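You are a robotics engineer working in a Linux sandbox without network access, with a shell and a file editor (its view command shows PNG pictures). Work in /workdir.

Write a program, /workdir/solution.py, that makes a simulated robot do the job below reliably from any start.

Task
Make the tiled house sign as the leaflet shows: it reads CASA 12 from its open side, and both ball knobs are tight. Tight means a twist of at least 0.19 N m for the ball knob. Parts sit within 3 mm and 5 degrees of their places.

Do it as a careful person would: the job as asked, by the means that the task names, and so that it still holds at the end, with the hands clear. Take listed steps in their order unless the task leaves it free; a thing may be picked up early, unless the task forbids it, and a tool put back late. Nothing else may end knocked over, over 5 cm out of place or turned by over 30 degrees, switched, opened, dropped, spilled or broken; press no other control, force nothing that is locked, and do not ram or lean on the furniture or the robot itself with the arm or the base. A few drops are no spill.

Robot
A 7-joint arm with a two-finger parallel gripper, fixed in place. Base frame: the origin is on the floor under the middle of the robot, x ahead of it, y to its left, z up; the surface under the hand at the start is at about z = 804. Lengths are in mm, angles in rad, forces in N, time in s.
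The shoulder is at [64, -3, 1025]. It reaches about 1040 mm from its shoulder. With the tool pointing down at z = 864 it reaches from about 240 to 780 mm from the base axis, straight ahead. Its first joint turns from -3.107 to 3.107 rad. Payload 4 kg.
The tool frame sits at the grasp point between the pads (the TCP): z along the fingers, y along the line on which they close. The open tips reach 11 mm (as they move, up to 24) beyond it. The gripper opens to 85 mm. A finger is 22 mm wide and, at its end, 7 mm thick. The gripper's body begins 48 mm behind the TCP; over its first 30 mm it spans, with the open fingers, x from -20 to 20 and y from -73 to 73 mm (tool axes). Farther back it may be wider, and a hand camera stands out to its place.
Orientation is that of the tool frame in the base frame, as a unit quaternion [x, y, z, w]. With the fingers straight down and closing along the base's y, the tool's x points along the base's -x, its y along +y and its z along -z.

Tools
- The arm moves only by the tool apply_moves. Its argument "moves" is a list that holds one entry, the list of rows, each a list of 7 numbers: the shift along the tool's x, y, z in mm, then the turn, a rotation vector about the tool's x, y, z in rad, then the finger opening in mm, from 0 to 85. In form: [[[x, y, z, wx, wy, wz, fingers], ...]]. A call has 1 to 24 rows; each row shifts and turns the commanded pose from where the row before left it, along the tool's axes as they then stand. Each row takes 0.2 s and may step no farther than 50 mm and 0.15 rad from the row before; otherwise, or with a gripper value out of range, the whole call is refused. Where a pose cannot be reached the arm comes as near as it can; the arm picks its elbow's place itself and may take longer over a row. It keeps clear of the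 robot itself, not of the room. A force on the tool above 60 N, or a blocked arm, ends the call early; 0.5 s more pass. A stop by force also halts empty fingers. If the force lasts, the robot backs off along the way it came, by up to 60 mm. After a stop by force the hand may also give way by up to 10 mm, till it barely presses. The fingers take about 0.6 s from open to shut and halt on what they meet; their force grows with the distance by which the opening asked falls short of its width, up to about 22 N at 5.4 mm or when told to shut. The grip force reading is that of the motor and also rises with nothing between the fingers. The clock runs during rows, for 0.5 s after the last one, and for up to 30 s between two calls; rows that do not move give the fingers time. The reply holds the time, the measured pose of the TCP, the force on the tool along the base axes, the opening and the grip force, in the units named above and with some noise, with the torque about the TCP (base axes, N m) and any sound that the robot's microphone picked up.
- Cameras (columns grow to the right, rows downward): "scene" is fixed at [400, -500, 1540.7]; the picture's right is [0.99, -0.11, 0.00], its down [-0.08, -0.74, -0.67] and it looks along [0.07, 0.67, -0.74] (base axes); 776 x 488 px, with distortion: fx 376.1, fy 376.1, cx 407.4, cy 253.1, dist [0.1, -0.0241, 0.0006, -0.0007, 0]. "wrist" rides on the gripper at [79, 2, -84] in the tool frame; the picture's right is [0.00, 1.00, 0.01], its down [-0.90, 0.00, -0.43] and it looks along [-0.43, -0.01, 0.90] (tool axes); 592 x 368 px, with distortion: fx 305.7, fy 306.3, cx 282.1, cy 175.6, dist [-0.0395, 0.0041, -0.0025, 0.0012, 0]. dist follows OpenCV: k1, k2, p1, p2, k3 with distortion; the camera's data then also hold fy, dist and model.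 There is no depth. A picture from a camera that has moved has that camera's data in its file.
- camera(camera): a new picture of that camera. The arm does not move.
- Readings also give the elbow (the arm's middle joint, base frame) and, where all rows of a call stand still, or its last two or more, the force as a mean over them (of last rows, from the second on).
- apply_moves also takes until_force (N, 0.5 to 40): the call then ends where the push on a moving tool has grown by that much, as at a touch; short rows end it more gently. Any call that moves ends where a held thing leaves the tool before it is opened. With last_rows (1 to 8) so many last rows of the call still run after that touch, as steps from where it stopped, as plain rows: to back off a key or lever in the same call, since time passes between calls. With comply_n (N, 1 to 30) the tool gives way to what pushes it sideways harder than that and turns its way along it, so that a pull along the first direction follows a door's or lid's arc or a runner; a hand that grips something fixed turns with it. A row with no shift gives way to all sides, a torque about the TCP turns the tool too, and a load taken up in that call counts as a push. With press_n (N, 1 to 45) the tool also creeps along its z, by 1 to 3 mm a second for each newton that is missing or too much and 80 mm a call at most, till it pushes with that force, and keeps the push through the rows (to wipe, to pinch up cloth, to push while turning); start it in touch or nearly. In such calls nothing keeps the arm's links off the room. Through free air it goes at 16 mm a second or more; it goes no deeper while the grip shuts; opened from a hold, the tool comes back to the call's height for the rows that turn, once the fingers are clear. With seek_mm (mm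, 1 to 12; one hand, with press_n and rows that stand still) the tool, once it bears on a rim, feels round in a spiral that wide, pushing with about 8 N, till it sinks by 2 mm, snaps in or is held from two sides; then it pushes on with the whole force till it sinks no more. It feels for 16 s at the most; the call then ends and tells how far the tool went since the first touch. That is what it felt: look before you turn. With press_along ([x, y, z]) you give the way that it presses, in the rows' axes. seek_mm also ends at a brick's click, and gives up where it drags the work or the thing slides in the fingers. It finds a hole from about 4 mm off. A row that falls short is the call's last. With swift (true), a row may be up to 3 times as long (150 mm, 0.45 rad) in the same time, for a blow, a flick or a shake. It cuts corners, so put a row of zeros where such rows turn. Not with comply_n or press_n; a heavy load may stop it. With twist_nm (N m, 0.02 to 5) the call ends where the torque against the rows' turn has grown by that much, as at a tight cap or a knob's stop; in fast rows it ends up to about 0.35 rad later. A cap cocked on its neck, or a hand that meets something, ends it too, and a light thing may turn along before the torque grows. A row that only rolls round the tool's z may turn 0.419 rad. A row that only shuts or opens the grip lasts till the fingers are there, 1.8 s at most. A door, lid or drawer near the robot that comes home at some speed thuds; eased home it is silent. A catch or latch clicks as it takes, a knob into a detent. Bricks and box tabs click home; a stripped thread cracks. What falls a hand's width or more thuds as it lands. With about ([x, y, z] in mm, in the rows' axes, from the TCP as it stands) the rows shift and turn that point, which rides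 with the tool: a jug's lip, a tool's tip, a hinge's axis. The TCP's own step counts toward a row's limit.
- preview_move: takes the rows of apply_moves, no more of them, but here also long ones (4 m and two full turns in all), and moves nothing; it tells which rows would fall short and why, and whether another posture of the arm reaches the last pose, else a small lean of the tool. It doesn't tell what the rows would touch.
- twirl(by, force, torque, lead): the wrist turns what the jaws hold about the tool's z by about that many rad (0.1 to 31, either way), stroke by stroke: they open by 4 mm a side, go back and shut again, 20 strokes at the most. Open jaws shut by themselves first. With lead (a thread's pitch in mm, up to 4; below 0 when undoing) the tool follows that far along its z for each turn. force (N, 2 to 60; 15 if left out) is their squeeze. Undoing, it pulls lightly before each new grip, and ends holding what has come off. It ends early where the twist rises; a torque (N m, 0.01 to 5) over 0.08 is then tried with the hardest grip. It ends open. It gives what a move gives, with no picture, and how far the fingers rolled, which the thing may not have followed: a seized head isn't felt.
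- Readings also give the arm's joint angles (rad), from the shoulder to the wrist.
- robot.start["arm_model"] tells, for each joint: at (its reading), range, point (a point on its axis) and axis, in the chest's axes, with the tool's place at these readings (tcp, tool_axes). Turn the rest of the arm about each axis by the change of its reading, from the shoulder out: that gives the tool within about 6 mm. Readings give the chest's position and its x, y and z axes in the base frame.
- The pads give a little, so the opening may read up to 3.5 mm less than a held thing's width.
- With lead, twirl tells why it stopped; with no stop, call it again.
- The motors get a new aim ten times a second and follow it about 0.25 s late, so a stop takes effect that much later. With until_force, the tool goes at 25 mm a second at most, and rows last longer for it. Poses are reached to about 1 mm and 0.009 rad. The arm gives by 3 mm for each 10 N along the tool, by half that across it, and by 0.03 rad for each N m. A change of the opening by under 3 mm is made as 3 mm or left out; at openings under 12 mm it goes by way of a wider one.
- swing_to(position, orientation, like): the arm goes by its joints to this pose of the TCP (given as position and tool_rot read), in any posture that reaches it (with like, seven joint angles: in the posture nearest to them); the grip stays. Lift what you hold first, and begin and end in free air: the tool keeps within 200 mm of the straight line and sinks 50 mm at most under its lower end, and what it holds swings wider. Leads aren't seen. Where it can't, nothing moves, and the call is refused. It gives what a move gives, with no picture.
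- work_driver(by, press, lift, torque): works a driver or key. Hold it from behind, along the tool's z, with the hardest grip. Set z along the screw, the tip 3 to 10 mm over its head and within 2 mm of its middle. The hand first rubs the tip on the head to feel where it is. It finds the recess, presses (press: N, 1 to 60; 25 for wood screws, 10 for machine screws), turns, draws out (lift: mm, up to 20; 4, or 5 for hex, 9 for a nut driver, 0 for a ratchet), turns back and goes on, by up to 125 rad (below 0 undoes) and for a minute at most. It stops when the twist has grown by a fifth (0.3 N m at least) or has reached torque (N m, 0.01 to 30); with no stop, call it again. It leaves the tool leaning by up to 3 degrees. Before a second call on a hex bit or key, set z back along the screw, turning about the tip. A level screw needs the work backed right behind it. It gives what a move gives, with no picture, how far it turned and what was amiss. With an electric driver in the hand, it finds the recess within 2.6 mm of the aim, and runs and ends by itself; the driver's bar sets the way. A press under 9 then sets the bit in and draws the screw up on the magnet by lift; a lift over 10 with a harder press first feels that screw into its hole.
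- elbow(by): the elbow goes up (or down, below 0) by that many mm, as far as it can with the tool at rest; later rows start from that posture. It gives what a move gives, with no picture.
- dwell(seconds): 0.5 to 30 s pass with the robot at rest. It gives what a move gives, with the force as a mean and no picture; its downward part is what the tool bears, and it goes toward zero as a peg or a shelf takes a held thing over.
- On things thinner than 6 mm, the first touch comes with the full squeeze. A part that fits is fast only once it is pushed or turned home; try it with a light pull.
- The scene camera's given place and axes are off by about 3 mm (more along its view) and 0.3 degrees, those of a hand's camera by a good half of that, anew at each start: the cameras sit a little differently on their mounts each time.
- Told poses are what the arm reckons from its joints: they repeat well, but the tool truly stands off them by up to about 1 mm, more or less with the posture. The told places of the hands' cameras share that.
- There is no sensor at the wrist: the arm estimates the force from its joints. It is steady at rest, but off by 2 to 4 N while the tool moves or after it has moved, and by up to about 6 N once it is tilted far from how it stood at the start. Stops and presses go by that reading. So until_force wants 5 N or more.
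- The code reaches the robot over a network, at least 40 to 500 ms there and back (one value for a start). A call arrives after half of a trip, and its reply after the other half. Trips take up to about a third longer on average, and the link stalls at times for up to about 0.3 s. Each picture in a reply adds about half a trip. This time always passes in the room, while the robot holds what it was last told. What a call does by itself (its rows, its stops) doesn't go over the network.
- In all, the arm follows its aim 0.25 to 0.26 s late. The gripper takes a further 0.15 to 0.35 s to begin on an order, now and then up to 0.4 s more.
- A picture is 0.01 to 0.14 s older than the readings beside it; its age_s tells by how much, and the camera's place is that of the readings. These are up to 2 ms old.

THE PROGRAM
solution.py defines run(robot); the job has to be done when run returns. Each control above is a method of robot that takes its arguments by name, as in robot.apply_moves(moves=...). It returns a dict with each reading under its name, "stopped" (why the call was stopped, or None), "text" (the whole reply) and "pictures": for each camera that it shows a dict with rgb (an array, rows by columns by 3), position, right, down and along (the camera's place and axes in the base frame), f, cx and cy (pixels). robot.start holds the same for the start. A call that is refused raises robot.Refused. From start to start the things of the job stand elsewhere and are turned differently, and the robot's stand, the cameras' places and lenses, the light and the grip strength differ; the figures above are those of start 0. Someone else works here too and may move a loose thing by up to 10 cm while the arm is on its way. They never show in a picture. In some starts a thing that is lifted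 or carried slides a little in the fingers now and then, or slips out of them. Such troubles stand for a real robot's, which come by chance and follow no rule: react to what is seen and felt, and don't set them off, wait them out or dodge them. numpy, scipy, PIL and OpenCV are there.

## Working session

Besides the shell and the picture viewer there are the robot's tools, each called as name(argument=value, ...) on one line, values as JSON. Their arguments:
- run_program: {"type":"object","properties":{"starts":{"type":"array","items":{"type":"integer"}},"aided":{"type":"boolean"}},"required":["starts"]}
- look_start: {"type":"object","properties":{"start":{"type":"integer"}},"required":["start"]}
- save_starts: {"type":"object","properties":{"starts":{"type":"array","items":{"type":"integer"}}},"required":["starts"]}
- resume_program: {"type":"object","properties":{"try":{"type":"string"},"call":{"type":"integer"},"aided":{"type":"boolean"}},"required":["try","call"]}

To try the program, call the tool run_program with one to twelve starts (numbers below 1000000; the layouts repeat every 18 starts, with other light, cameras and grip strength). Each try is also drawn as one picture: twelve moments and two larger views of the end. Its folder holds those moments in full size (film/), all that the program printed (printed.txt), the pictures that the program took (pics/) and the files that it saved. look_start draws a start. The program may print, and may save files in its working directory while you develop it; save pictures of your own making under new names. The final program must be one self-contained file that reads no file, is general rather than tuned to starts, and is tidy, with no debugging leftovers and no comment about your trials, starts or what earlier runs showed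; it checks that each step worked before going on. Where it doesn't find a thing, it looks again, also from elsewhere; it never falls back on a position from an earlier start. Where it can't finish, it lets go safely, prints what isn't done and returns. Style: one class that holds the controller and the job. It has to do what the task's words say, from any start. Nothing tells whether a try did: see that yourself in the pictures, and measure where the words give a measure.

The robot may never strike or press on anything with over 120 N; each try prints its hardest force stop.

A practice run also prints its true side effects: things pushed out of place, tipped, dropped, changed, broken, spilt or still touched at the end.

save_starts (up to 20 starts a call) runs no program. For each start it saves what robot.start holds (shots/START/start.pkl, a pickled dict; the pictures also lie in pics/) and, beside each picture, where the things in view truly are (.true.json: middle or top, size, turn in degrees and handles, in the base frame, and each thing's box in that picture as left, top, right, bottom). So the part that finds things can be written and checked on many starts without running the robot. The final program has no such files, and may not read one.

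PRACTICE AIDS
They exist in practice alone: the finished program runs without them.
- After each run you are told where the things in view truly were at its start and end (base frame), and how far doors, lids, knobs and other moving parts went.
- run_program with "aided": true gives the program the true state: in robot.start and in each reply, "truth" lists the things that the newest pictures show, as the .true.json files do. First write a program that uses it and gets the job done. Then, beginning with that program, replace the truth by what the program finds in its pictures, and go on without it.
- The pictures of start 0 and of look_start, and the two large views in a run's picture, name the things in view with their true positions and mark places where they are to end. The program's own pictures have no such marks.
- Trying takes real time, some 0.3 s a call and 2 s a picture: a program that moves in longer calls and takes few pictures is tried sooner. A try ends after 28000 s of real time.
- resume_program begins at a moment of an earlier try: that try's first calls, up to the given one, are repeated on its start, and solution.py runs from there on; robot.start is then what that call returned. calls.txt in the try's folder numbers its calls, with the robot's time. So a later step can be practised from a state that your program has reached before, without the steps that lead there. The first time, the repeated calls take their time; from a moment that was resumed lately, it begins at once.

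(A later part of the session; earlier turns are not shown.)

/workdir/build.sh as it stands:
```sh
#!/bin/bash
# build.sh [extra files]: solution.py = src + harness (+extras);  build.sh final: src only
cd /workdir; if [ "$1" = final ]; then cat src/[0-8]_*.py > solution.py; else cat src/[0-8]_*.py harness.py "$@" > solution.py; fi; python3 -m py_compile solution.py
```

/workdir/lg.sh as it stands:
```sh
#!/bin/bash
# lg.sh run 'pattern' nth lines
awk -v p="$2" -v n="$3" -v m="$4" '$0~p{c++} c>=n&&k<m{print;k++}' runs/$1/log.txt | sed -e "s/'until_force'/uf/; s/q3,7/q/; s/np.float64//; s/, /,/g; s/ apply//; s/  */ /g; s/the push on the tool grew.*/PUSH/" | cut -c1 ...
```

```bash
cd /workdir && sed -n 346,700p src/4_builder.py; cat harness.py; cat tmp/drop.py
```

```text
            spare = [part for part in self.parts if part.kind == kind and part.home in (None, home)]
            if spare:
                return min(spare, key=lambda part: (
                    part.home is None, norm(part.at[:3, 3] - apply(self.frame.at, home))))
        raise LookupError("it is nowhere to be seen")

    # Handling

    def plan_grasp(self, part, goals, fitting):
        """The best way to take a part so that the hand can also bring it to one of some poses."""
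        floor = np.clip(lowest(part.shape, part.at), self.bench, self.bench + RACK_HEIGHT + 1)
        options = []
        for hold in part.shape.holds:
            if fitting and not hold[3]:
                continue
            tools = grasps(part, hold, floor)
            onward = self.placing_costs(part, inverse(tools)[:, None] @ part.at, hold[2], goals, fitting)
            costs = (self.effort(tools, self.joints) + self.effort(shifted(tools, 35 * EZ), self.joints)
                     + 3 * tilt_of(tools) ** 2 + onward.min(1, initial=np.inf))
            for missed in part.misses:
                change = inverse(missed.tool) @ tools
                costs += 2 * np.maximum(1 - norm(rotvec(change[:, :3, :3]) * [1.5, 0.5, 1.5])
                                        - norm(np.subtract(hold[0], missed.hold[0])) / 20, 0)
            options += [Record(cost=cost, tool=tool, hold=hold) for cost, tool in zip(costs, tools)]
        near = [other for other in self.others(part)
                if distance(other.shape, apply(inverse(other.at), part.at[:3, 3])) < 300] + self.scenery
        best = Record(cost=np.inf)
        for option in sorted(options, key=lambda option: option.cost)[:800]:
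            way = shifted(option.tool, np.outer([0, 15, 35, 60], EZ))
            for play in (16, 8):
                cost = option.cost + (16 - play) / 16
                if cost < best.cost:
                    room = clearance(hand_shape(option.hold[2] + play), way, near)
                    cost += 0.4 * max(6 - room, 0) + 20 * max(1.5 - room, 0)
                    if cost < best.cost:
                        best = Record(cost=cost, tool=option.tool, hold=option.hold, play=play)
        if best.cost > 60:
            raise RuntimeError("the hand cannot get at it")
        return best

    def placing_costs(self, part, grips, width, goals, fitting):
        tools = goals @ inverse(grips)
        rise = part.shape.mouth - part.home[2] + 28 if fitting else 60
        costs = self.effort(tools, 0) + self.effort(shifted(tools, rise * EZ), 0) + tilt_of(tools) ** 2
        bottom = tools[..., 2, 3] + (tools[..., 2, :3] @ hand_shape(width + 6).corners.reshape(-1, 3).T).min(-1)
        costs += np.maximum(self.bench + 32 - bottom, 0) / 8 + 6 * (goals[:, 2, 2] < 0.99)
        allowed = (bottom > self.bench + 1) & (np.abs(tools[..., 2, 1]) < 0.8)
        if fitting and part.shape is KNOB:
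            costs += 100 * tilt_of(tools)
        return np.where(allowed, costs, np.inf)

    def aim(self, part, plan):
        """Brings the open fingers over a part and, by a last look at it, squarely over a standing one."""
        over, at, upright = shifted(plan.tool, 36 * EZ), part.at, stands(part)
        self.travel(over)
        self.settle(over)
        view = self.picture()
        part.misses.append(plan)
        if len(part.misses) == 1 and not self.still_there(part, [view]):
            raise RuntimeError("it is not under the hand")
        if upright:
            refit(part, [*self.closeups, view], self.others(part), 0, (4, 3))
            self.settle(part.at @ inverse(at) @ over)
        else:
            part.at = at

    def grasp(self, part, goals, fitting):
        """Comes down on a part and shuts the fingers on it."""
        plan = self.plan_grasp(part, goals, fitting)
        point, closing, width, _ = plan.hold
        self.opening = width + plan.play
        self.aim(part, plan)
        before, at = self.tool, part.at
        self.feel(shifted(self.tool, -36 * EZ), 5.0)
        if self.reply["stopped"]:
            self.move(shifted(self.tool, 1.5 * EZ))
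        if apply(inverse(self.tool) @ at, point)[2] < tip_reach(width):
            self.set_fingers(0)
            if -3.6 < self.reply["finger_gap"] - width < 1.5:
                grip = inverse(self.tool) @ at
                line = grip[:3, :3] @ closing
                axes = rot(np.cross(line, EY * np.sign(line[1]))) @ grip[:3, :3]
                part.pinch = apply(grip, point) * [1, 0, 1]
                part.first_grip = part.grip = pose(part.pinch - axes @ point, axes)
                part.width, part.source, part.misses = width, at, []
                self.held = part
                return
            self.set_fingers(width + plan.play)
        self.move(before, 15.0)
        raise RuntimeError("the fingers did not get hold of it")

    def pick(self, part, goals, fitting):
        """Takes a part and lifts it; a knob that sits badly on its stud is undone first."""
        self.grasp(part, goals, fitting)
        if part.shape is KNOB and norm((part.at - self.homes(part)[0])[:3, 3]) < 12:
            for _ in range(4):
                self.note(self.robot.twirl(by=-31.0, force=15.0, lead=-THREAD_PITCH))
                if self.reply["finger_gap"] < part.width + 1.5:
                    break
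        if not self.move(shifted(self.tool, 24 * EZ), 5.0, until_force=3 * TOUCH):
            self.release()
            raise RuntimeError("it is stuck")

    def release(self, play=12):
        """Opens the fingers a little and lifts them off."""
        part, self.held = self.held, None
        self.set_fingers(part.width + play)
        self.move(shifted(self.tool, 30 * EZ), 10.0)

    def best_goal(self, goals, fitting):
        """The pose for the held part that the arm reaches best, with room for the fingers to open."""
        part = self.held
        tools = goals @ inverse(part.grip)
        costs = (self.placing_costs(part, part.grip, part.width, goals, fitting)
                 + self.effort(tools, self.joints) + np.arange(len(goals)) // 24 * 0.05)
        hand, near = hand_shape(part.width + 12), self.others(part) + self.scenery
        choices = np.argsort(costs)[:60]
        rooms = [clearance(hand, shifted(tools[k], np.outer([0, 60], EZ)), near) for k in choices]
        return goals[choices[np.argmin(costs[choices] + np.maximum(8 - np.array(rooms), 0))]]

    def measure_grip(self, views):
        """Sees how the held part sits between the pads."""
        part, closing = self.held, self.tool[:3, 1]
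        level = unit(np.cross(closing, EZ))
        pinch = pose(apply(self.tool, part.pinch), np.column_stack([level, closing, np.cross(level, closing)]))
        part.at = self.tool @ part.first_grip
        fit_in_hand(part, views, pinch, self.rng)
        part.grip = inverse(self.tool) @ part.at

    def hover(self, at):
        """Carries the held part to a pose, seeing it against two backgrounds, and returns both views."""
        views = []
        for short in (70, 0):
            self.travel(shifted(at, -short * self.site[:3, 1]) @ inverse(self.held.grip))
            views.append(self.picture())
        self.measure_grip(views)
        return views

    def lower(self, height, step):
        """Lowers the held part until it touches or is at a height; tells whether it got there."""
        self.feel(shifted(self.tool, (height - self.held.at[2, 3]) * EZ), step)
        return self.held.at[2, 3] < height + 2

    def free_spots(self, part):
        """Bare places on the bench before the frame, the best first."""
        along, ahead = combos(np.arange(-220, 221, 20), np.arange(-240, -69, 10))
        spots = apply(self.site, np.c_[along, ahead, 0 * along]) * [1, 1, 0] + self.bench * EZ
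        patch = combos(np.arange(-24, 25, 4), np.arange(-24, 25, 4), [0]).T
        costs = 8 * np.maximum(roughness(spots[:, None] + patch, self.views).max(1), 0.12)
        for other in self.others(part):
            costs += np.maximum(110 - distance(other.shape, apply(inverse(other.at), spots)), 0) / 60
        return spots[np.argsort(costs + norm(spots - part.at[:3, 3]) / 1500)[:12]]

    def stopovers(self, part):
        """Poses to put a part down in before it is taken again: lying, or upright."""
        spots = self.free_spots(part)
        axes = (part.source if self.held else part.at)[:3, :3]
        lying = pose(axes=axes if axes[2, 2] > -0.8 else rot(-EX * np.pi / 2)) @ pose(-part.shape.middle)
        lying = spun(pose(spots[0]), 24) @ shifted(lying, -lowest(part.shape, lying) * EZ)
        if part.shape is KNOB:
            spots = apply(self.frame.at, part.home * combos((0.75, 0.65), [1], [1]).T)
        return np.vstack([lying, *[spun(pose(spot), 24) for spot in spots]])

    def stand_up(self, part):
        """Sets a lying part upright on a free place; if it is too hemmed in for that, lays it there."""
        goals = self.stopovers(part)
        if not self.held:
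            self.pick(part, goals[:48], False)
        goal = self.best_goal(goals, False)
        self.hover(raised(goal, self.bench + 160))
        self.set_down(goal)

    def set_down(self, goal):
        part = self.held
        self.travel(shifted(goal, 25 * EZ) @ inverse(part.grip))
        self.settle(shifted(goal, 25 * EZ) @ inverse(part.grip))
        if self.lower(goal[2, 3] + 4, 5.0):
            self.lower(goal[2, 3] - 0.5, 1.5)
        self.release()
        part.at = goal

    def tip_up(self, rail):
        """Rolls a rail that lies on its side until it drops flat, on the patch that it covered before."""
        rail.at = max(spun(rail.at, 2), key=lambda at: at[2, 1])
        hinge, tilt = rail.at @ pose(-RAIL.half[1] * EY), np.arctan2(*rail.at[2, 1:3])
        angles = np.append(np.linspace(0, tilt - 0.9, 14), tilt)
        slides = np.outer(np.minimum(angles / angles[-2], 1), 28 * unit(rail.at[:3, 2] * [1, 1, 0]))
        rolls = shifted(hinge @ pose(axes=rot(np.outer(angles, -EX))) @ inverse(hinge), slides)
        leaning, flat = rolls[-2:] @ rail.at
        self.grasp(rail, leaning[None], False)
        self.follow(rolls[:-1] @ self.tool)
        self.held, rail.at = None, flat
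        self.set_fingers(rail.width + 8)
        self.move(self.tool @ pose(-35 * EZ), 4.0)

    def homes(self, part):
        return spun(self.frame.at @ pose(part.home), part.shape.turns)

    def line_up(self, part):
        """Holds a part right over its place, by one picture of both, and returns that place."""
        goal = self.best_goal(self.homes(part), True)
        rise = (STUD_TOP + 28 - part.home[2]) * EZ
        views = self.hover(shifted(goal, rise))
        frame = Record(shape=FRAME, at=self.frame.at)
        leeway = [0.6, 1.5, 0.1, 0.0005, 0.0005, 0.002]
        if fit(frame, views, self.others(self.frame), leeway, goal, (6, 3)) < 0.4:
            self.find_frame_again()
            raise RuntimeError("the frame has been moved")
        goal = frame.at @ inverse(self.frame.at) @ goal
        self.settle(shifted(goal, (part.shape.mouth + 26 - part.home[2]) * EZ) @ inverse(part.grip))
        return goal

    def insert(self, part):
        """Lowers the held part into its place, feeling round for the way where it catches."""
        goal = self.line_up(part)
        seat, mouth = goal[2, 3] + 0.6, self.bench + part.shape.mouth
        narrows = min(mouth, self.bench + STUD_SHOULDER)
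        free = self.lower(mouth + 4, 5.0)
        if free and part.shape is KNOB:
            self.lower(narrows + 3, 1.5)
            return self.tighten(part)
        if free and self.lower(narrows - 5, 1.5):
            self.lower(seat, 5.0)
        hung = seat + (narrows - seat) / 4
        caught = part.at[2, 3] > hung
        for _ in range(3):
            height = part.at[2, 3]
            if height > hung:
                self.follow(np.array([self.tool] * 3), press_n=4.0, seek_mm=3.0,
                            press_along=(-self.tool[2, :3]).tolist())
            if part.at[2, 3] > height - 1:
                break
        if part.at[2, 3] > hung:
            self.move(shifted(self.tool, (mouth + 28 - part.at[2, 3]) * EZ), 5.0)
        else:
            self.release()
            part.at = goal
        if caught:
            self.find_frame_again()
        if self.held:
            raise RuntimeError("it did not go in")

    def twist(self, width):
        """Turns a knob with the hardest grip and returns the twist that it bore, by the wrist's give."""
        twists = []
        for angle in (0.5, 0.12, 0.12):
            self.set_fingers(0)
            self.move(self.tool @ pose(axes=rot(angle * EZ)), turn=0.06)
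            self.pause()
            wound = self.joints[6]
            self.set_fingers(width + 12)
            twists.append((wound - self.joints[6]) / WRIST_GIVE)
            self.move(self.tool @ pose(axes=rot(-angle * EZ)))
        return np.median(twists)

    def tighten(self, knob):
        """Turns a knob that is held on its stud until it is tight; an early stop raises the torque asked."""
        self.held, knob.at, checks = None, self.homes(knob)[0], 0
        for _ in range(8):
            torque = TIGHT * (1.4 + 0.25 * min(checks, 3))
            self.note(self.robot.twirl(by=31.0, force=15.0, torque=torque, lead=THREAD_PITCH))
            self.opening = knob.width + 12
            checks += bool(checks or self.reply["stopped"])
            knob.tight = checks > 0 and self.twist(knob.width) >= TIGHT
            if knob.tight:
                break
        self.move(shifted(self.tool, 30 * EZ), 10.0)

    def is_home(self, part):
        homes, body = self.homes(part), part.shape
        ends = body.middle + np.outer([-1, 1], body.half * body.keyed * EX)
        off = norm(apply(homes, ends) - apply(part.at, ends)).max(1).min()
        return off < 2.9 and part.at[2, 2] > np.cos(0.12)

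    # The steps

    def work_on(self, kind, home):
        """Does the next thing that brings a part nearer to a place; tells whether it is seen there."""
        part = self.held or self.choose(kind, home)
        part.home = home
        if len(part.misses) > 7:
            self.parts = self.others(part)
            self.scenery.append(part)
            raise RuntimeError("what was taken for it cannot be picked up")
        if not self.held:
            if not self.find(part):
                raise RuntimeError("it is no longer where it was")
            if self.is_home(part):
                if part.shape is not KNOB or part.tight:
                    return True
                self.grasp(part, self.homes(part), True)
                self.tighten(part)
                return False
            part.upset, part.tries = part.at[2, 2] < 0.82 or not part.named, 0
            if not part.upset:
                self.pick(part, self.homes(part), True)
        part.tries += 1
        if part.tries > 3:
            self.set_down(part.source)
        elif not part.upset:
            self.insert(part)
        elif part.shape is RAIL:
            self.tip_up(part)
        else:
            self.stand_up(part)
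        return False

    def withdraw(self):
        """Puts down what is still held and takes the hand clear of the work."""
        if self.held:
            self.set_down(self.held.source)
        return self.move(self.overhead(self.tool, 60))

    def persist(self, name, attempts, action, *arguments):
        """Repeats an action through its setbacks until it tells that it is done."""
        for _ in range(attempts):
            try:
                if action(*arguments):
                    return True
            except (RuntimeError, ValueError, self.robot.Refused) as setback:
                print(f"{name}: {setback}")
            except LookupError as loss:
                print(f"{name}: {loss}")
                break
        return False

    def build(self):
        steps = list(STEPS)
        if self.persist("survey", 3, self.survey):
            while steps and self.persist(steps[0][0], 20, self.work_on, *steps[0]):
                steps.pop(0)
        self.persist("withdrawal", 3, self.withdraw)
        print("Not done: " + ", ".join(kind for kind, _ in steps) if steps else "The sign is finished.")


def run(robot):
    SignBuilder(robot).build()


# ---- practice harness
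import pickle as _pk, time as _tm, traceback as _tb, copy as _cp
np.set_printoptions(suppress=True,precision=2,linewidth=200)
_L=open('log.txt','w'); _S=[]; _B=[None]; _N=[0]; _CK={}
def _log(*a): __import__('builtins').print(*a,file=_L); _L.flush()
class _R:
    def __init__(s,r): s.r=r; s.start=r.start; s.Refused=r.Refused
    def __getattr__(s,n):
        def f(**k):
            _N[0]+=1
            if n=='apply_moves': _meddle(_B[0],k)
            try: o=getattr(s.r,n)(**k)
            except s.r.Refused as e: _log('  #%d REFUSED'%_N[0],n,e); raise
            b=_B[0]
            if n=='camera':
                _S.append(dict(pictures=o['pictures'],pose={k:v for k,v in b.reply.items() if k not in('pictures','truth')},truth=o.get('truth'),mount=b.mount,held=b.held and b.held.kind,parts=[(p.kind,p.at,p is b.held) for p in b.parts],pinch=b.held and b.held.pinch)); _log('  #%d PIC %d'%(_N[0],len(_S)-1))
            elif n!='dwell':
                extra=[l for l in o['text'].split('\n') if not l.startswith(('time_s','position','tool_rot','wrist_f','moment','finger_gap','grip_f','joint','elbow','chest'))]
                _log('  #%d %.1f'%(_N[0],o['time_s']),n[:5],len(k['moves'][0]) if 'moves' in k else '',{a:v for a,v in k.items() if a not in('moves','like','position','orientation')} or '',o['position'],'F',o['wrist_force'],'Mz',o['moment'][2],'gap',o['finger_gap'],'q3,7',o['joint angles'][2],o['joint angles'][6],*extra)
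            return o
        return f
def _wrap(n):
    g=getattr(SignBuilder,n)
    def f(s,*a,**k):
        if n in('work_on','tighten','withdraw'):
            _CK[_N[0]]=_pk.dumps(dict(tile_back=s.tile_back,mount=s.mount,bench=s.bench,site=s.site,arm=s.arm,camera=s.camera,opening=s.opening,parts=[dict({k:v for k,v in vars(p).items() if k not in('shape','views')},misses=[],held=p is s.held) for p in s.parts]))
        t=_tm.process_time(); _log('>',n,*[getattr(x,'kind',x if isinstance(x,(str,tuple)) else '') for x in a],'call',_N[0])
        try: r=g(s,*a,**k)
        except Exception as e: _log('!',n,repr(e),'' if isinstance(e,RuntimeError) else _tb.format_exc()[-500:]); raise
        p=a[0] if a and hasattr(a[0],'kind') else None
        if n in('still_there','find','is_home','plan_grasp','seek','twist') or _tm.process_time()-t>3:
            _log('<',n,'%.1fs'%(_tm.process_time()-t),r if isinstance(r,(bool,float,np.bool_)) else [(x.kind,round(x.surety,2),x.at[:3,3].round().tolist(),round(np.degrees(tilt_of(x.at)))) for x in r] if n=='seek' else (round(r.cost,1),r.play,'tilt',round(np.degrees(tilt_of(r.tool)))) if n=='plan_grasp' else '',*((p.at[:3,3],'tilt %.1f'%np.degrees(tilt_of(p.at)),'in frame',apply(inverse(s.frame.at),p.at[:3,3])) if p and n=='find' else ()))
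        return r
    setattr(SignBuilder,n,f)
for _n in 'survey seek still_there find plan_grasp pick stand_up insert tighten work_on withdraw find_frame_again tip_up set_down twist release inspect'.split():
    if hasattr(SignBuilder,_n): _wrap(_n)
_fit=fit
def fit(part,views,others,leeway,about=None,*a,**k):
    b=part.at; A=b if about is None else about; r=_fit(part,views,others,leeway,about,*a,**k); D=inverse(A)@part.at@inverse(b)@A
    if len(views)<4 and len(a)<2: _log('    fit',([k for k in SHAPES if SHAPES[k] is part.shape]+['back'])[0].replace('lemon','tile'),'%.2f'%r,D[:3,3],(rotvec(D[:3,:3])*1000).round(1))
    return r
_fih=fit_in_hand
def fit_in_hand(part,view,A,rng):
    b=part.at; r=_fih(part,view,A,rng); D=inverse(A)@part.at@inverse(b)@A; _S[-1]['hand']=part.at
    _log('    hand',part.kind,'%.2f'%r,D[:3,3],(rotvec(D[:3,:3])*1000).round(1),'foot',(part.at-b)[:3,3]@A[:3,:3]); return r
def _restore(robot,ck):
    d=_pk.loads(ck); b=SignBuilder.__new__(SignBuilder); b.robot=robot; b.rng=np.random.default_rng(0); b.note(robot.start); b.held=None; b.views=[]
    P=d.pop('parts'); vars(b).update(d); b.parts=[]
    for p in P:
        h=p.pop('held'); b.parts.append(Record(shape=SHAPES[p['kind']],**{'named':True,'tight':False,**p}))
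        if h: b.held=b.parts[-1]
        if p['kind']=='frame': b.frame=b.parts[-1]
    b.scenery=[Record(shape=LEAFLET,at=b.site@pose((0,70,0),rot(-EX*np.pi/6)))]; _B[0]=b
    return b
def _meddle(b,k): pass
def print(*a):
    _log('PRINT',*a); _P.append(' '.join(map(str,a)))
_P=[]
def _main(robot):
    _B[0]=SignBuilder(robot); _B[0].build()
def run(robot):
    try: _main(_R(robot))
    except Exception: print(_tb.format_exc()[-900:]); _log(_tb.format_exc())
    finally:
        __import__('builtins').print('; '.join('%s x%d'%(k[:(900 if 'Error' in k else 40)],v) for k,v in Counter(_P).items())[-900:])
        _pk.dump(_S,open('shots.pkl','wb')); _pk.dump(_CK,open('ck.pkl','wb')); _log('cpu',_tm.process_time()); _L.close()

# injected drops: each part is let fall once, at a random row of its first carry
_D=dict(left=None,done=set(),rng=None)
def _meddle(b,k):
    if _D['rng'] is None: _D['rng']=np.random.default_rng(int(abs(b.robot.start['position'][1]*10)))
    if not b.held or b.held.home in _D['done'] or 'press_n' in k: return
    if _D['left'] is None:
        _D['left']=int(_D['rng'].integers(2,13))
        if _D['rng'].random()>(.5 if b.held.shape is TILE else .7): _D['done'].add(b.held.home); _D['left']=None; return
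    rows=k['moves'][0]
    if _D['left']>=len(rows): _D['left']-=len(rows); return
    j=_D['left']; rows+=[[0.]*7 for _ in range(max(0,j+7-len(rows)))]
    for r in rows[j:j+3]: r[6]=b.held.width+12.
    _log('DROP',b.held.kind,j); _D['done'].add(b.held.home); _D['left']=None
def _main(robot):
    b=_B[0]=SignBuilder(robot); b.survey()
    for st in STEPS:
        if not b.persist(st[0],10,b.work_on,*st): print('FAILED',st[0]); b.persist('w',2,b.withdraw)
        if len(_S)>300: break
```

```bash
cd /workdir && cp -r src tmp/src_v7 && ./build.sh && timeout 550 python3 tmp/smoke.py 13 job 2>&1 | tail -5; df -h /workdir | tail -1
```

```text
The sign is finished. x1
/dev/vda        252G  7.9G   74G  10% /
```

run_program(starts=[777,2024,31337,54321,100123,999001], aided=false)

```text
start 777: the program ran to its end; ended at 1580 s after 659 calls; force stops 0; side effects: none; picture: runs/028_start777/film.png
truly, at the start (base frame, mm): sign frame middle [533.0, 135.0, 849.0], turned -83.0 degrees; letter s tile middle [532.0, -290.0, 845.0], turned -84.0 degrees; lemon tile middle [393.0, 448.0, 845.0], turned 79.0 degrees; number one tile middle [503.0, -148.0, 845.0], turned 84.0 degrees; letter a tile middle [466.0, 447.0, 845.0], turned -85.0 degrees; flower tile middle [422.0, 526.0, 845.0], turned -84.0 degrees; pillar middle [331.0, 481.0, 845.0], turned 38.0 degrees; letter a tile middle [416.0, -169.0, 845.0], turned -86.0 degrees; number two tile middle [500.0, 533.0, 845.0], turned -92.0 degrees; lemon tile middle [460.0, 399.0, 845.0], turned 72.0 degrees; letter c tile middle [511.0, -248.0, 845.0], turned -95.0 degrees; pillar middle [362.0, -187.0, 845.0], turned 108.0 degrees; top rail middle [374.0, 110.0, 838.0], turned -93.0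 degrees; ball knob middle [295.0, 369.0, 814.0], turned -108.0 degrees; ball knob middle [449.0, -301.0, 820.0], turned 96.0 degrees; rail rest middle [379.0, 125.0, 808.0], turned -86.0 degrees
truly, at the end (base frame, mm): sign frame middle [533.0, 135.0, 849.0], turned -83.0 degrees; letter s tile middle [528.0, 174.0, 843.0], turned -83.0 degrees; lemon tile middle [551.0, -20.0, 843.0], turned -83.0 degrees; number one tile middle [542.0, 57.0, 843.0], turned -83.0 degrees; letter a tile middle [524.0, 212.0, 843.0], turned -83.0 degrees; flower tile middle [537.0, 96.0, 843.0], turned -83.0 degrees; pillar middle [510.0, 329.0, 843.0], turned 130.0 degrees; letter a tile middle [533.0, 135.0, 843.0], turned -83.0 degrees; number two tile middle [546.0, 19.0, 843.0], turned -83.0 degrees; lemon tile middle [515.0, 290.0, 843.0], turned -83.0 degrees; letter c tile middle [519.0, 251.0, 843.0], turned -83.0 degrees; pillar middle [555.0, -60.0, 843.0], turned -171.0 degrees; top rail middle [532.0, 135.0, 903.0], turned -83.0 degrees; ball knob middle [510.0, 329.0, 906.0], turned 128.0 degrees; ball knob middle [556.0, -60.0, 906.0], turned -24.0 degrees; sign leaflet middle [683.0, 154.0, 932.0], turned -83.0 degrees
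truly, parts that move: calculator seven key slides from 0 (shut) to 2 (open) mm: -0 at the start, -0 to -0 on the way, -0 at the end
The sign is finished. x1

start 2024: the program ran to its end; ended at 1565 s after 702 calls; force stops 0; side effects: none; picture: runs/028_start2024/film.png
truly, at the start (base frame, mm): sign frame middle [592.0, -49.0, 855.0], turned -99.0 degrees; letter s tile middle [536.0, 326.0, 850.0], turned -77.0 degrees; lemon tile middle [628.0, 351.0, 850.0], turned -79.0 degrees; number one tile middle [545.0, -339.0, 850.0], turned 83.0 degrees; letter a tile middle [532.0, -482.0, 850.0], turned -99.0 degrees; flower tile middle [513.0, 369.0, 850.0], turned -64.0 degrees; pillar middle [437.0, 345.0, 851.0], turned -83.0 degrees; letter a tile middle [524.0, -393.0, 850.0], turned -106.0 degrees; number two tile middle [648.0, 280.0, 850.0], turned 108.0 degrees; lemon tile middle [442.0, -320.0, 850.0], turned 73.0 degrees; letter c tile middle [584.0, 405.0, 850.0], turned -84.0 degrees; pillar middle [396.0, -330.0, 851.0], turned 9.0 degrees; top rail middle [445.0, -16.0, 838.0], turned -109.0 degrees; ball knob middle [580.0, 267.0, 825.0], turned -14.0 degrees; ball knob middle [452.0, -459.0, 825.0], turned -18.0 degrees; right tile rack middle [455.0, -391.0, 820.0], turned -100.0 degrees
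truly, at the end (base frame, mm): sign frame middle [591.0, -49.0, 855.0], turned -98.0 degrees; letter s tile middle [597.0, -10.0, 848.0], turned -98.0 degrees; lemon tile middle [614.0, 106.0, 848.0], turned -98.0 degrees; number one tile middle [580.0, -126.0, 848.0], turned -99.0 degrees; letter a tile middle [591.0, -49.0, 848.0], turned -98.0 degrees; flower tile middle [585.0, -87.0, 848.0], turned -98.0 degrees; pillar middle [620.0, 145.0, 849.0], turned -110.0 degrees; letter a tile middle [603.0, 28.0, 848.0], turned -98.0 degrees; number two tile middle [574.0, -165.0, 848.0], turned -99.0 degrees; lemon tile middle [568.0, -203.0, 848.0], turned -98.0 degrees; letter c tile middle [608.0, 67.0, 848.0], turned -98.0 degrees; pillar middle [562.0, -243.0, 849.0], turned 71.0 degrees; top rail middle [591.0, -49.0, 908.0], turned -98.0 degrees; ball knob middle [620.0, 145.0, 911.0], turned -14.0 degrees; ball knob middle [562.0, -243.0, 911.0], turned 56.0 degrees; sign leaflet middle [743.0, -62.0, 938.0], turned -97.0 degrees
rail: it is not under the hand x1; knob: it is not under the hand x1; knob: it is no longer where it was x1; The sign is finished. x1

start 31337: the program ran to its end; ended at 1389 s after 697 calls; force stops 0; side effects: none; picture: runs/028_start31337/film.png
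truly, at the start (base frame, mm): sign frame middle [607.0, 54.0, 859.0], turned -97.0 degrees; letter s tile middle [556.0, 415.0, 855.0], turned 102.0 degrees; lemon tile middle [519.0, -324.0, 855.0], turned 81.0 degrees; number one tile middle [566.0, -262.0, 855.0], turned -107.0 degrees; letter a tile middle [558.0, 485.0, 855.0], turned 83.0 degrees; flower tile middle [634.0, 432.0, 855.0], turned -78.0 degrees; pillar middle [461.0, 451.0, 856.0], turned 27.0 degrees; letter a tile middle [620.0, 496.0, 855.0], turned -77.0 degrees; number two tile middle [511.0, -389.0, 855.0], turned 83.0 degrees; lemon tile middle [503.0, -237.0, 855.0], turned -103.0 degrees; letter c tile middle [631.0, 360.0, 855.0], turned 89.0 degrees; pillar middle [416.0, -257.0, 856.0], turned -30.0 degrees; top rail middle [441.0, 89.0, 838.0], turned 103.0 degrees; ball knob middle [517.0, 397.0, 830.0], turned 142.0 degrees; ball knob middle [594.0, -336.0, 821.0], turned -61.0 degrees; rail rest middle [461.0, 74.0, 818.0], turned -106.0 degrees
truly, at the end (base frame, mm): sign frame middle [607.0, 54.0, 859.0], turned -97.0 degrees; letter s tile middle [612.0, 93.0, 853.0], turned -97.0 degrees; lemon tile middle [587.0, -102.0, 853.0], turned -97.0 degrees; number one tile middle [597.0, -24.0, 853.0], turned -97.0 degrees; letter a tile middle [616.0, 131.0, 853.0], turned -97.0 degrees; flower tile middle [602.0, 14.0, 853.0], turned -97.0 degrees; pillar middle [631.0, 248.0, 854.0], turned -6.0 degrees; letter a tile middle [607.0, 53.0, 853.0], turned -97.0 degrees; number two tile middle [592.0, -63.0, 853.0], turned -97.0 degrees; lemon tile middle [626.0, 208.0, 853.0], turned -97.0 degrees; letter c tile middle [622.0, 170.0, 853.0], turned -97.0 degrees; pillar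 middle [583.0, -140.0, 854.0], turned -49.0 degrees; top rail middle [607.0, 54.0, 913.0], turned 83.0 degrees; ball knob middle [631.0, 248.0, 916.0], turned 41.0 degrees; ball knob middle [583.0, -141.0, 916.0], turned -148.0 degrees; sign leaflet middle [759.0, 25.0, 942.0], turned -97.0 degrees
truly, parts that move: postal scale tare button slides from 0 (shut) to 2 (open) mm: -0 at the start, -0 to -0 on the way, -0 at the end
knob: the fingers did not get hold of it x1; knob: the part slipped out of the finger x1; knob: it is no longer where it was x1; The sign is finished. x1

start 54321: the program ran to its end; ended at 1386 s after 659 calls; force stops 0; side effects: none; picture: runs/028_start54321/film.png
truly, at the start (base frame, mm): sign frame middle [543.0, 83.0, 840.0], turned -88.0 degrees; letter s tile middle [544.0, -244.0, 836.0], turned 87.0 degrees; lemon tile middle [427.0, -202.0, 836.0], turned 88.0 degrees; number one tile middle [526.0, 429.0, 836.0], turned -102.0 degrees; letter a tile middle [456.0, 508.0, 836.0], turned 94.0 degrees; flower tile middle [437.0, 444.0, 836.0], turned 74.0 degrees; pillar middle [411.0, 484.0, 836.0], turned 168.0 degrees; letter a tile middle [521.0, 350.0, 836.0], turned -102.0 degrees; number two tile middle [523.0, -312.0, 836.0], turned 99.0 degrees; lemon tile middle [549.0, 479.0, 836.0], turned 78.0 degrees; letter c tile middle [522.0, -179.0, 836.0], turned 97.0 degrees; pillar middle [370.0, -250.0, 836.0], turned -29.0 degrees; top rail middle [407.0, 59.0, 829.0], turned 79.0 degrees; ball knob middle [352.0, 322.0, 803.0], turned 39.0 degrees; ball knob middle [478.0, -173.0, 811.0], turned 52.0 degrees; rail rest middle [423.0, 67.0, 799.0], turned -93.0 degrees
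truly, at the end (base frame, mm): sign frame middle [543.0, 82.0, 840.0], turned -88.0 degrees; letter s tile middle [541.0, 122.0, 834.0], turned -87.0 degrees; lemon tile middle [549.0, -73.0, 834.0], turned -88.0 degrees; number one tile middle [546.0, 5.0, 834.0], turned -88.0 degrees; letter a tile middle [542.0, 83.0, 834.0], turned -88.0 degrees; flower tile middle [544.0, 44.0, 834.0], turned -88.0 degrees; pillar middle [535.0, 279.0, 834.0], turned 113.0 degrees; letter a tile middle [540.0, 160.0, 834.0], turned -88.0 degrees; number two tile middle [547.0, -34.0, 834.0], turned -88.0 degrees; lemon tile middle [537.0, 238.0, 834.0], turned -88.0 degrees; letter c tile middle [538.0, 199.0, 834.0], turned -87.0 degrees; pillar middle [550.0, -113.0, 834.0], turned -40.0 degrees; top rail middle [542.0, 82.0, 894.0], turned 92.0 degrees; ball knob middle [535.0, 278.0, 897.0], turned 60.0 degrees; ball knob middle [550.0, -113.0, 897.0], turned 77.0 degrees; sign leaflet middle [709.0, 66.0, 923.0], turned -92.0 degrees
truly, parts that move: calculator one key slides from 0 (shut) to 2 (open) mm: -0 at the start, -0 to -0 on the way, -0 at the end
knob: the fingers did not get hold of it x1; The sign is finished. x1

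start 100123: the program ran to its end; ended at 1099 s after 563 calls; force stops 0; side effects: none; picture: runs/028_start100123/film.png
truly, at the start (base frame, mm): sign frame middle [622.0, -11.0, 848.0], turned -89.0 degrees; letter s tile middle [464.0, 390.0, 843.0], turned -92.0 degrees; lemon tile middle [628.0, -404.0, 843.0], turned -90.0 degrees; number one tile middle [628.0, -281.0, 843.0], turned -99.0 degrees; letter a tile middle [600.0, -345.0, 843.0], turned 78.0 degrees; flower tile middle [468.0, 340.0, 843.0], turned 66.0 degrees; pillar middle [406.0, 357.0, 844.0], turned -117.0 degrees; letter a tile middle [573.0, 298.0, 843.0], turned -98.0 degrees; number two tile middle [533.0, -287.0, 843.0], turned -89.0 degrees; lemon tile middle [551.0, 360.0, 843.0], turned -94.0 degrees; letter c tile middle [566.0, 242.0, 843.0], turned -96.0 degrees; pillar middle [447.0, -302.0, 844.0], turned 5.0 degrees; top rail middle [423.0, -14.0, 837.0], turned 100.0 degrees; ball knob middle [446.0, 243.0, 818.0], turned -45.0 degrees; ball knob middle [439.0, -428.0, 818.0], turned -159.0 degrees; rail rest middle [432.0, -30.0, 807.0], turned -85.0 degrees
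truly, at the end (base frame, mm): sign frame middle [622.0, -11.0, 848.0], turned -89.0 degrees; letter s tile middle [621.0, 28.0, 841.0], turned -89.0 degrees; lemon tile middle [624.0, -167.0, 841.0], turned -89.0 degrees; number one tile middle [623.0, -89.0, 841.0], turned -89.0 degrees; letter a tile middle [622.0, -11.0, 841.0], turned -89.0 degrees; flower tile middle [622.0, -50.0, 841.0], turned -89.0 degrees; pillar middle [619.0, 185.0, 842.0], turned -24.0 degrees; letter a tile middle [621.0, 67.0, 841.0], turned -89.0 degrees; number two tile middle [623.0, -128.0, 841.0], turned -89.0 degrees; lemon tile middle [619.0, 145.0, 841.0], turned -89.0 degrees; letter c tile middle [620.0, 106.0, 841.0], turned -89.0 degrees; pillar middle [624.0, -207.0, 842.0], turned 36.0 degrees; top rail middle [623.0, -9.0, 919.0], turned 90.0 degrees; ball knob middle [446.0, 243.0, 818.0], turned -45.0 degrees; ball knob middle [439.0, -428.0, 818.0], turned -159.0 degrees; left tile rack middle [482.0, 319.0, 813.0], turned -97.0 degrees
truly, parts that move: calculator clear key slides from 0 (shut) to 2 (open) mm: -0 at the start, -0 to -0 on the way, -0 at the end
pillar: it is not under the hand x1; rail: it is no longer where it was x1; rail: it is nowhere to be seen x1; Not done: rail, knob, knob x1

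start 999001: the program ran to its end; ended at 1560 s after 667 calls; force stops 0; side effects: none; picture: runs/028_start999001/film.png
truly, at the start (base frame, mm): sign frame middle [662.0, 38.0, 859.0], turned -97.0 degrees; letter s tile middle [589.0, 355.0, 854.0], turned -74.0 degrees; lemon tile middle [596.0, -287.0, 854.0], turned 109.0 degrees; number one tile middle [494.0, -269.0, 854.0], turned 117.0 degrees; letter a tile middle [680.0, 369.0, 854.0], turned -73.0 degrees; flower tile middle [580.0, -241.0, 854.0], turned -76.0 degrees; pillar middle [486.0, 356.0, 855.0], turned 159.0 degrees; letter a tile middle [645.0, -354.0, 854.0], turned -76.0 degrees; number two tile middle [684.0, 313.0, 854.0], turned 107.0 degrees; lemon tile middle [583.0, 416.0, 854.0], turned 105.0 degrees; letter c tile middle [648.0, 440.0, 854.0], turned -73.0 degrees; pillar middle [443.0, -319.0, 855.0], turned 93.0 degrees; top rail middle [520.0, -14.0, 843.0], turned -120.0 degrees; ball knob middle [645.0, 285.0, 829.0], turned 54.0 degrees; ball knob middle [563.0, -322.0, 829.0], turned -170.0 degrees; right tile rack middle [536.0, -316.0, 824.0], turned -75.0 degrees
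truly, at the end (base frame, mm): sign frame middle [662.0, 38.0, 859.0], turned -97.0 degrees; letter s tile middle [667.0, 76.0, 852.0], turned -97.0 degrees; lemon tile middle [643.0, -117.0, 852.0], turned -97.0 degrees; number one tile middle [652.0, -40.0, 852.0], turned -97.0 degrees; letter a tile middle [671.0, 115.0, 852.0], turned -97.0 degrees; flower tile middle [657.0, -1.0, 852.0], turned -97.0 degrees; pillar middle [685.0, 232.0, 853.0], turned 151.0 degrees; letter a tile middle [662.0, 37.0, 852.0], turned -97.0 degrees; number two tile middle [648.0, -79.0, 852.0], turned -97.0 degrees; lemon tile middle [680.0, 192.0, 852.0], turned -97.0 degrees; letter c tile middle [676.0, 153.0, 852.0], turned -97.0 degrees; pillar middle [639.0, -157.0, 853.0], turned 99.0 degrees; top rail middle [662.0, 37.0, 912.0], turned -97.0 degrees; ball knob middle [685.0, 232.0, 915.0], turned 90.0 degrees; ball knob middle [638.0, -157.0, 915.0], turned -96.0 degrees; sign leaflet middle [817.0, 26.0, 941.0], turned -93.0 degrees
The sign is finished. x1
```

```bash
cd /workdir && cat lq.sh; grep -n "work_on rail" runs/028_start100123/log.txt; awk '/work_on rail/{f=1} f' runs/028_start100123/log.txt | cut -c1-230 | head -90
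```

```text
#!/bin/bash
# lq.sh run pattern nth lines : short log
./lg.sh $1 "$2" $3 2000 400 | grep -v -E '^> (still|plan|seek|release|pick)|^< (still|insert)' | awk '!/^ #/ || /uf|seek|stopp|reach|twirl|PIC|REFU/' | sed -E "s/'press_along.*\}//; s/: the force on the tool ch.*//; s/mean force: [^ ]*//; s/ Mz [^ ]*//; s/^ #[0-9]+ PIC/PIC/" | awk '/^PIC/{printf "p%s ",$2;next}{print}' | sed "s,np.float64,,g" | cut -c1-${5:-170} | head -$4
616:> work_on rail (0, 0, 82.5) call 400
660:> work_on rail (0, 0, 82.5) call 433
704:> work_on rail (0, 0, 82.5) call 463
> work_on rail (0, 0, 82.5) call 400
> find rail call 400
  #401 728.5 apply 6  [434.8, 112.2, 971.0] F [0.1, -0.5, -1.4] Mz 0.05 gap 85.1 q3,7 0.272 -0.721
  #403 PIC 76
  #404 733.1 apply 4  [443.4, -51.6, 969.7] F [-1.0, -0.7, 0.5] Mz 0.08 gap 85.1 q3,7 0.463 -0.763
  #406 PIC 77
  #407 736.8 apply 4  [472.0, -200.7, 970.4] F [-1.2, -1.5, 0.3] Mz 0.15 gap 85.1 q3,7 0.536 -0.361
  #409 PIC 78
> still_there rail  call 409
    fit rail 0.79 [ 0.43 -0.21  0.75] [ -2.6 -13.4   0.5]
< still_there 0.1s True
< find 0.7s True [423.85 -14.42 816.91] tilt 1.3 in frame [   1.02 -197.46   18.95]
> pick rail   call 409
> plan_grasp rail   call 409
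< plan_grasp 0.0s (np.float64(1.3), 16, 'tilt', 5)
  #410 740.8 apply 5  [422.6, -15.3, 936.5] F [-1.5, -1.4, -0.4] Mz 0.04 gap 36.3 q3,7 0.525 -1.023
  #411 742.4 apply 3  [423.3, -15.9, 868.9] F [-2.1, 0.1, -0.2] Mz 0.01 gap 36.3 q3,7 0.471 -0.902
  #412 743.6 swing   [424.0, -14.8, 869.3] F [-1.9, -0.9, -0.5] Mz -0.01 gap 36.3 q3,7 0.471 -0.904
  #414 PIC 79
> still_there rail  call 414
    fit rail 0.76 [-0.56  1.2  -0.15] [-0.4  0.4  1. ]
< still_there 0.0s True
  #415 748.7 apply 8 {'until_force': 6.0} [424.1, -15.7, 833.3] F [-1.8, 0.3, 0.2] Mz 0.11 gap 36.3 q3,7 0.421 -0.831
  #416 750.5 apply 2  [423.9, -15.7, 833.0] F [-2.1, 0.3, -0.1] Mz 0.14 gap 20.0 q3,7 0.422 -0.836 mean force: [-1.96, 0.56, 0.16]
  #417 752.4 apply 5 {'until_force': 18.0} [424.0, -15.6, 857.4] F [-1.5, -0.5, -4.4] Mz 0.05 gap 20.0 q3,7 0.457 -0.887
> insert rail call 417
  #418 754.6 apply 3  [423.8, -15.4, 950.1] F [-1.3, 0.7, -4.5] Mz 0.05 gap 20.0 q3,7 0.524 -1.049
  #419 756.8 apply 3  [551.0, -13.1, 951.3] F [-2.7, 0.0, -3.8] Mz 0.1 gap 20.0 q3,7 0.522 -1.194
  #420 757.8 apply 1  [551.5, -12.8, 942.0] F [-2.9, 0.9, -2.5] Mz 0.17 gap 20.0 q3,7 0.515 -1.187
  #422 PIC 80
  #423 761.5 apply 1  [551.5, -12.7, 950.2] F [-2.3, -1.1, -4.3] Mz -0.08 gap 20.0 q3,7 0.518 -1.194
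  #424 762.7 apply 2  [621.2, -11.7, 949.6] F [-2.1, -0.2, -4.0] Mz 0.25 gap 20.0 q3,7 0.499 -1.234
  #425 763.8 apply 1  [621.6, -12.6, 942.7] F [0.4, -0.8, -2.6] Mz 0.21 gap 20.0 q3,7 0.499 -1.234
  #427 PIC 81
    fit rail 0.19 [-0.    0.01 -0.  ] [13.   0.  16.4]
    hand rail 0.19 [ -0.02   0.38 -28.37] [13.   7.  16.4] foot [ -0.04   0.41 -28.37]
    fit frame 0.78 [-0.1   0.39 -0.02] [ 0.   0.  -0.1]
  #428 767.0 swing   [621.3, -12.1, 968.1] F [-2.0, -1.6, -3.5] Mz 0.04 gap 20.0 q3,7 0.503 -1.255
  #429 768.9 apply 5 {'until_force': 6.0} [621.5, -11.5, 946.0] F [-0.1, 0.1, -2.9] Mz 0.3 gap 20.0 q3,7 0.494 -1.241
  #430 772.5 apply 14 {'until_force': 6.0} [622.4, -11.4, 925.3] F [-1.1, -0.8, -2.0] Mz 0.2 gap 20.0 q3,7 0.487 -1.229
  #431 773.5 apply 1 {'until_force': 6.0} [622.4, -11.3, 926.0] F [-1.1, -0.8, -2.0] Mz 0.2 gap 20.0 q3,7 0.487 -1.229
> release call 431
  #432 775.2 apply 2  [622.4, -11.3, 925.9] F [-0.7, -0.8, 0.9] Mz 0.05 gap 32.4 q3,7 0.487 -1.229 mean force: [-0.94, -0.85, -0.01]
  #433 776.6 apply 3  [621.7, -11.5, 955.9] F [-1.1, -0.2, -0.5] Mz -0.04 gap 32.4 q3,7 0.496 -1.25
> work_on rail (0, 0, 82.5) call 433
> find rail call 433
  #434 778.5 apply 1  [621.8, -11.3, 959.8] F [-0.6, 0.2, -0.3] Mz 0.09 gap 85.1 q3,7 0.496 -1.251
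  #435 780.7 apply 7  [648.5, -150.2, 970.4] F [-0.7, 0.8, 0.1] Mz 0.12 gap 85.1 q3,7 0.346 -0.393
  #437 PIC 82
  #438 784.2 apply 3  [633.1, -18.3, 970.7] F [-1.4, -1.2, -0.5] Mz 0.09 gap 85.1 q3,7 0.284 -0.375
  #440 PIC 83
  #441 787.9 apply 4  [633.8, 138.7, 970.5] F [-1.5, -1.6, -0.1] Mz 0.18 gap 85.1 q3,7 0.145 -0.175
  #443 PIC 84
> still_there rail  call 443
    fit rail 0.25 [-4.77 -0.46 -0.41] [20.1 -4.3 -1.8]
< still_there 0.1s False
> still_there rail  call 443
    fit rail 0.34 [-5.4  -0.16 -1.02] [ 9.1 48.1 -2.4]
< still_there 0.1s False
  #444 792.4 apply 4  [710.5, -9.9, 1012.4] F [-1.1, -1.2, -0.8] Mz 0.2 gap 85.1 q3,7 0.145 0.052
  #446 PIC 85
  #447 798.8 apply 17  [508.5, -68.0, 1009.9] F [-0.8, -0.8, -0.8] Mz 0.3 gap 85.1 q3,7 -0.353 2.375
  #449 PIC 86
> still_there rail  call 449
< still_there 0.2s False
> still_there rail  call 449
< still_there 0.2s False
> seek rail    (160, 160) call 449
< seek 9.3s []
  #450 813.2 apply 10  [666.7, 65.9, 1010.3] F [-1.2, -0.7, 1.1] Mz 0.2 gap 85.1 q3,7 -0.054 0.922
  #452 PIC 87
  #453 817.9 apply 6  [557.7, 56.9, 1010.0] F [0.5, -0.7, 0.8] Mz 0.18 gap 85.1 q3,7 -0.258 1.613
  #455 PIC 88
  #456 825.5 apply 24  [573.9, -65.9, 1010.1] F [-0.8, -0.6, -0.4] Mz 0.21 gap 85.1 q3,7 0.538 -1.196
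  #457 827.1 apply 4  [576.6, -86.5, 1010.0] F [-0.4, 1.8, 1.0] Mz 0.22 gap 85.1 q3,7 0.663 -1.658
  #459 PIC 89
  #460 831.8 swing   [576.4, -87.0, 1010.3] F [-0.8, 0.3, -0.8] Mz 0.0 gap 85.1 q3,7 0.003 -1.925
  #461 834.2 apply 8  [665.8, -87.1, 1010.8] F [-0.9, 0.4, 0.9] Mz 0.08 gap 85.1 q3,7 -0.188 -0.967
  #463 PIC 90
> still_there rail  call 463
< still_there 0.4s False
> still_there rail  call 463
< still_there 0.4s False
> seek rail    (160, 160) call 463
< seek 14.3s []
< find 26.3s False [621.28 -10.58 880.46] tilt 0.0 in frame [ 0.   0.  82.5]
! work_on RuntimeError('it is no longer where it was') 
PRINT rail: it is no longer where it was
> work_on rail (0, 0, 82.5) call 463
  #464 853.6 apply 7  [679.4, -381.5, 957.5] F [-0.7, -1.3, -1.6] Mz 0.11 gap 85.1 q3,7 -0.204 -0.297
```

```bash
cd /workdir && cat tmp/v.py | head -30; python3 tmp/v.py 028_start100123 80,81,82,84 1 2 raw
```

```text
exec(open('/workdir/dev.py').read())
S=pickle.load(open(glob.glob('runs/'+sys.argv[1])[0]+'/shots.pkl','rb')); sc=int(sys.argv[3]); ims=[]
for k in eval('np.r_['+sys.argv[2]+']'):
    o=S[k]; v=oview(o,o['mount']); P=[Record(kind=a,at=b,shape=shape_of(a)) for a,b,h in o['parts']]
    im=draw(v,[] if 'raw' in sys.argv else P,sc,gamma=.7,mask=False)
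    if 'mid' in sys.argv: im=im[:,200*sc:370*sc].copy()
    cv2.putText(im,str(k),(5,15),0,.5,(0,255,0),1); ims.append(im)
mont(ims,int(sys.argv[4]),'tmp/m.png')
```

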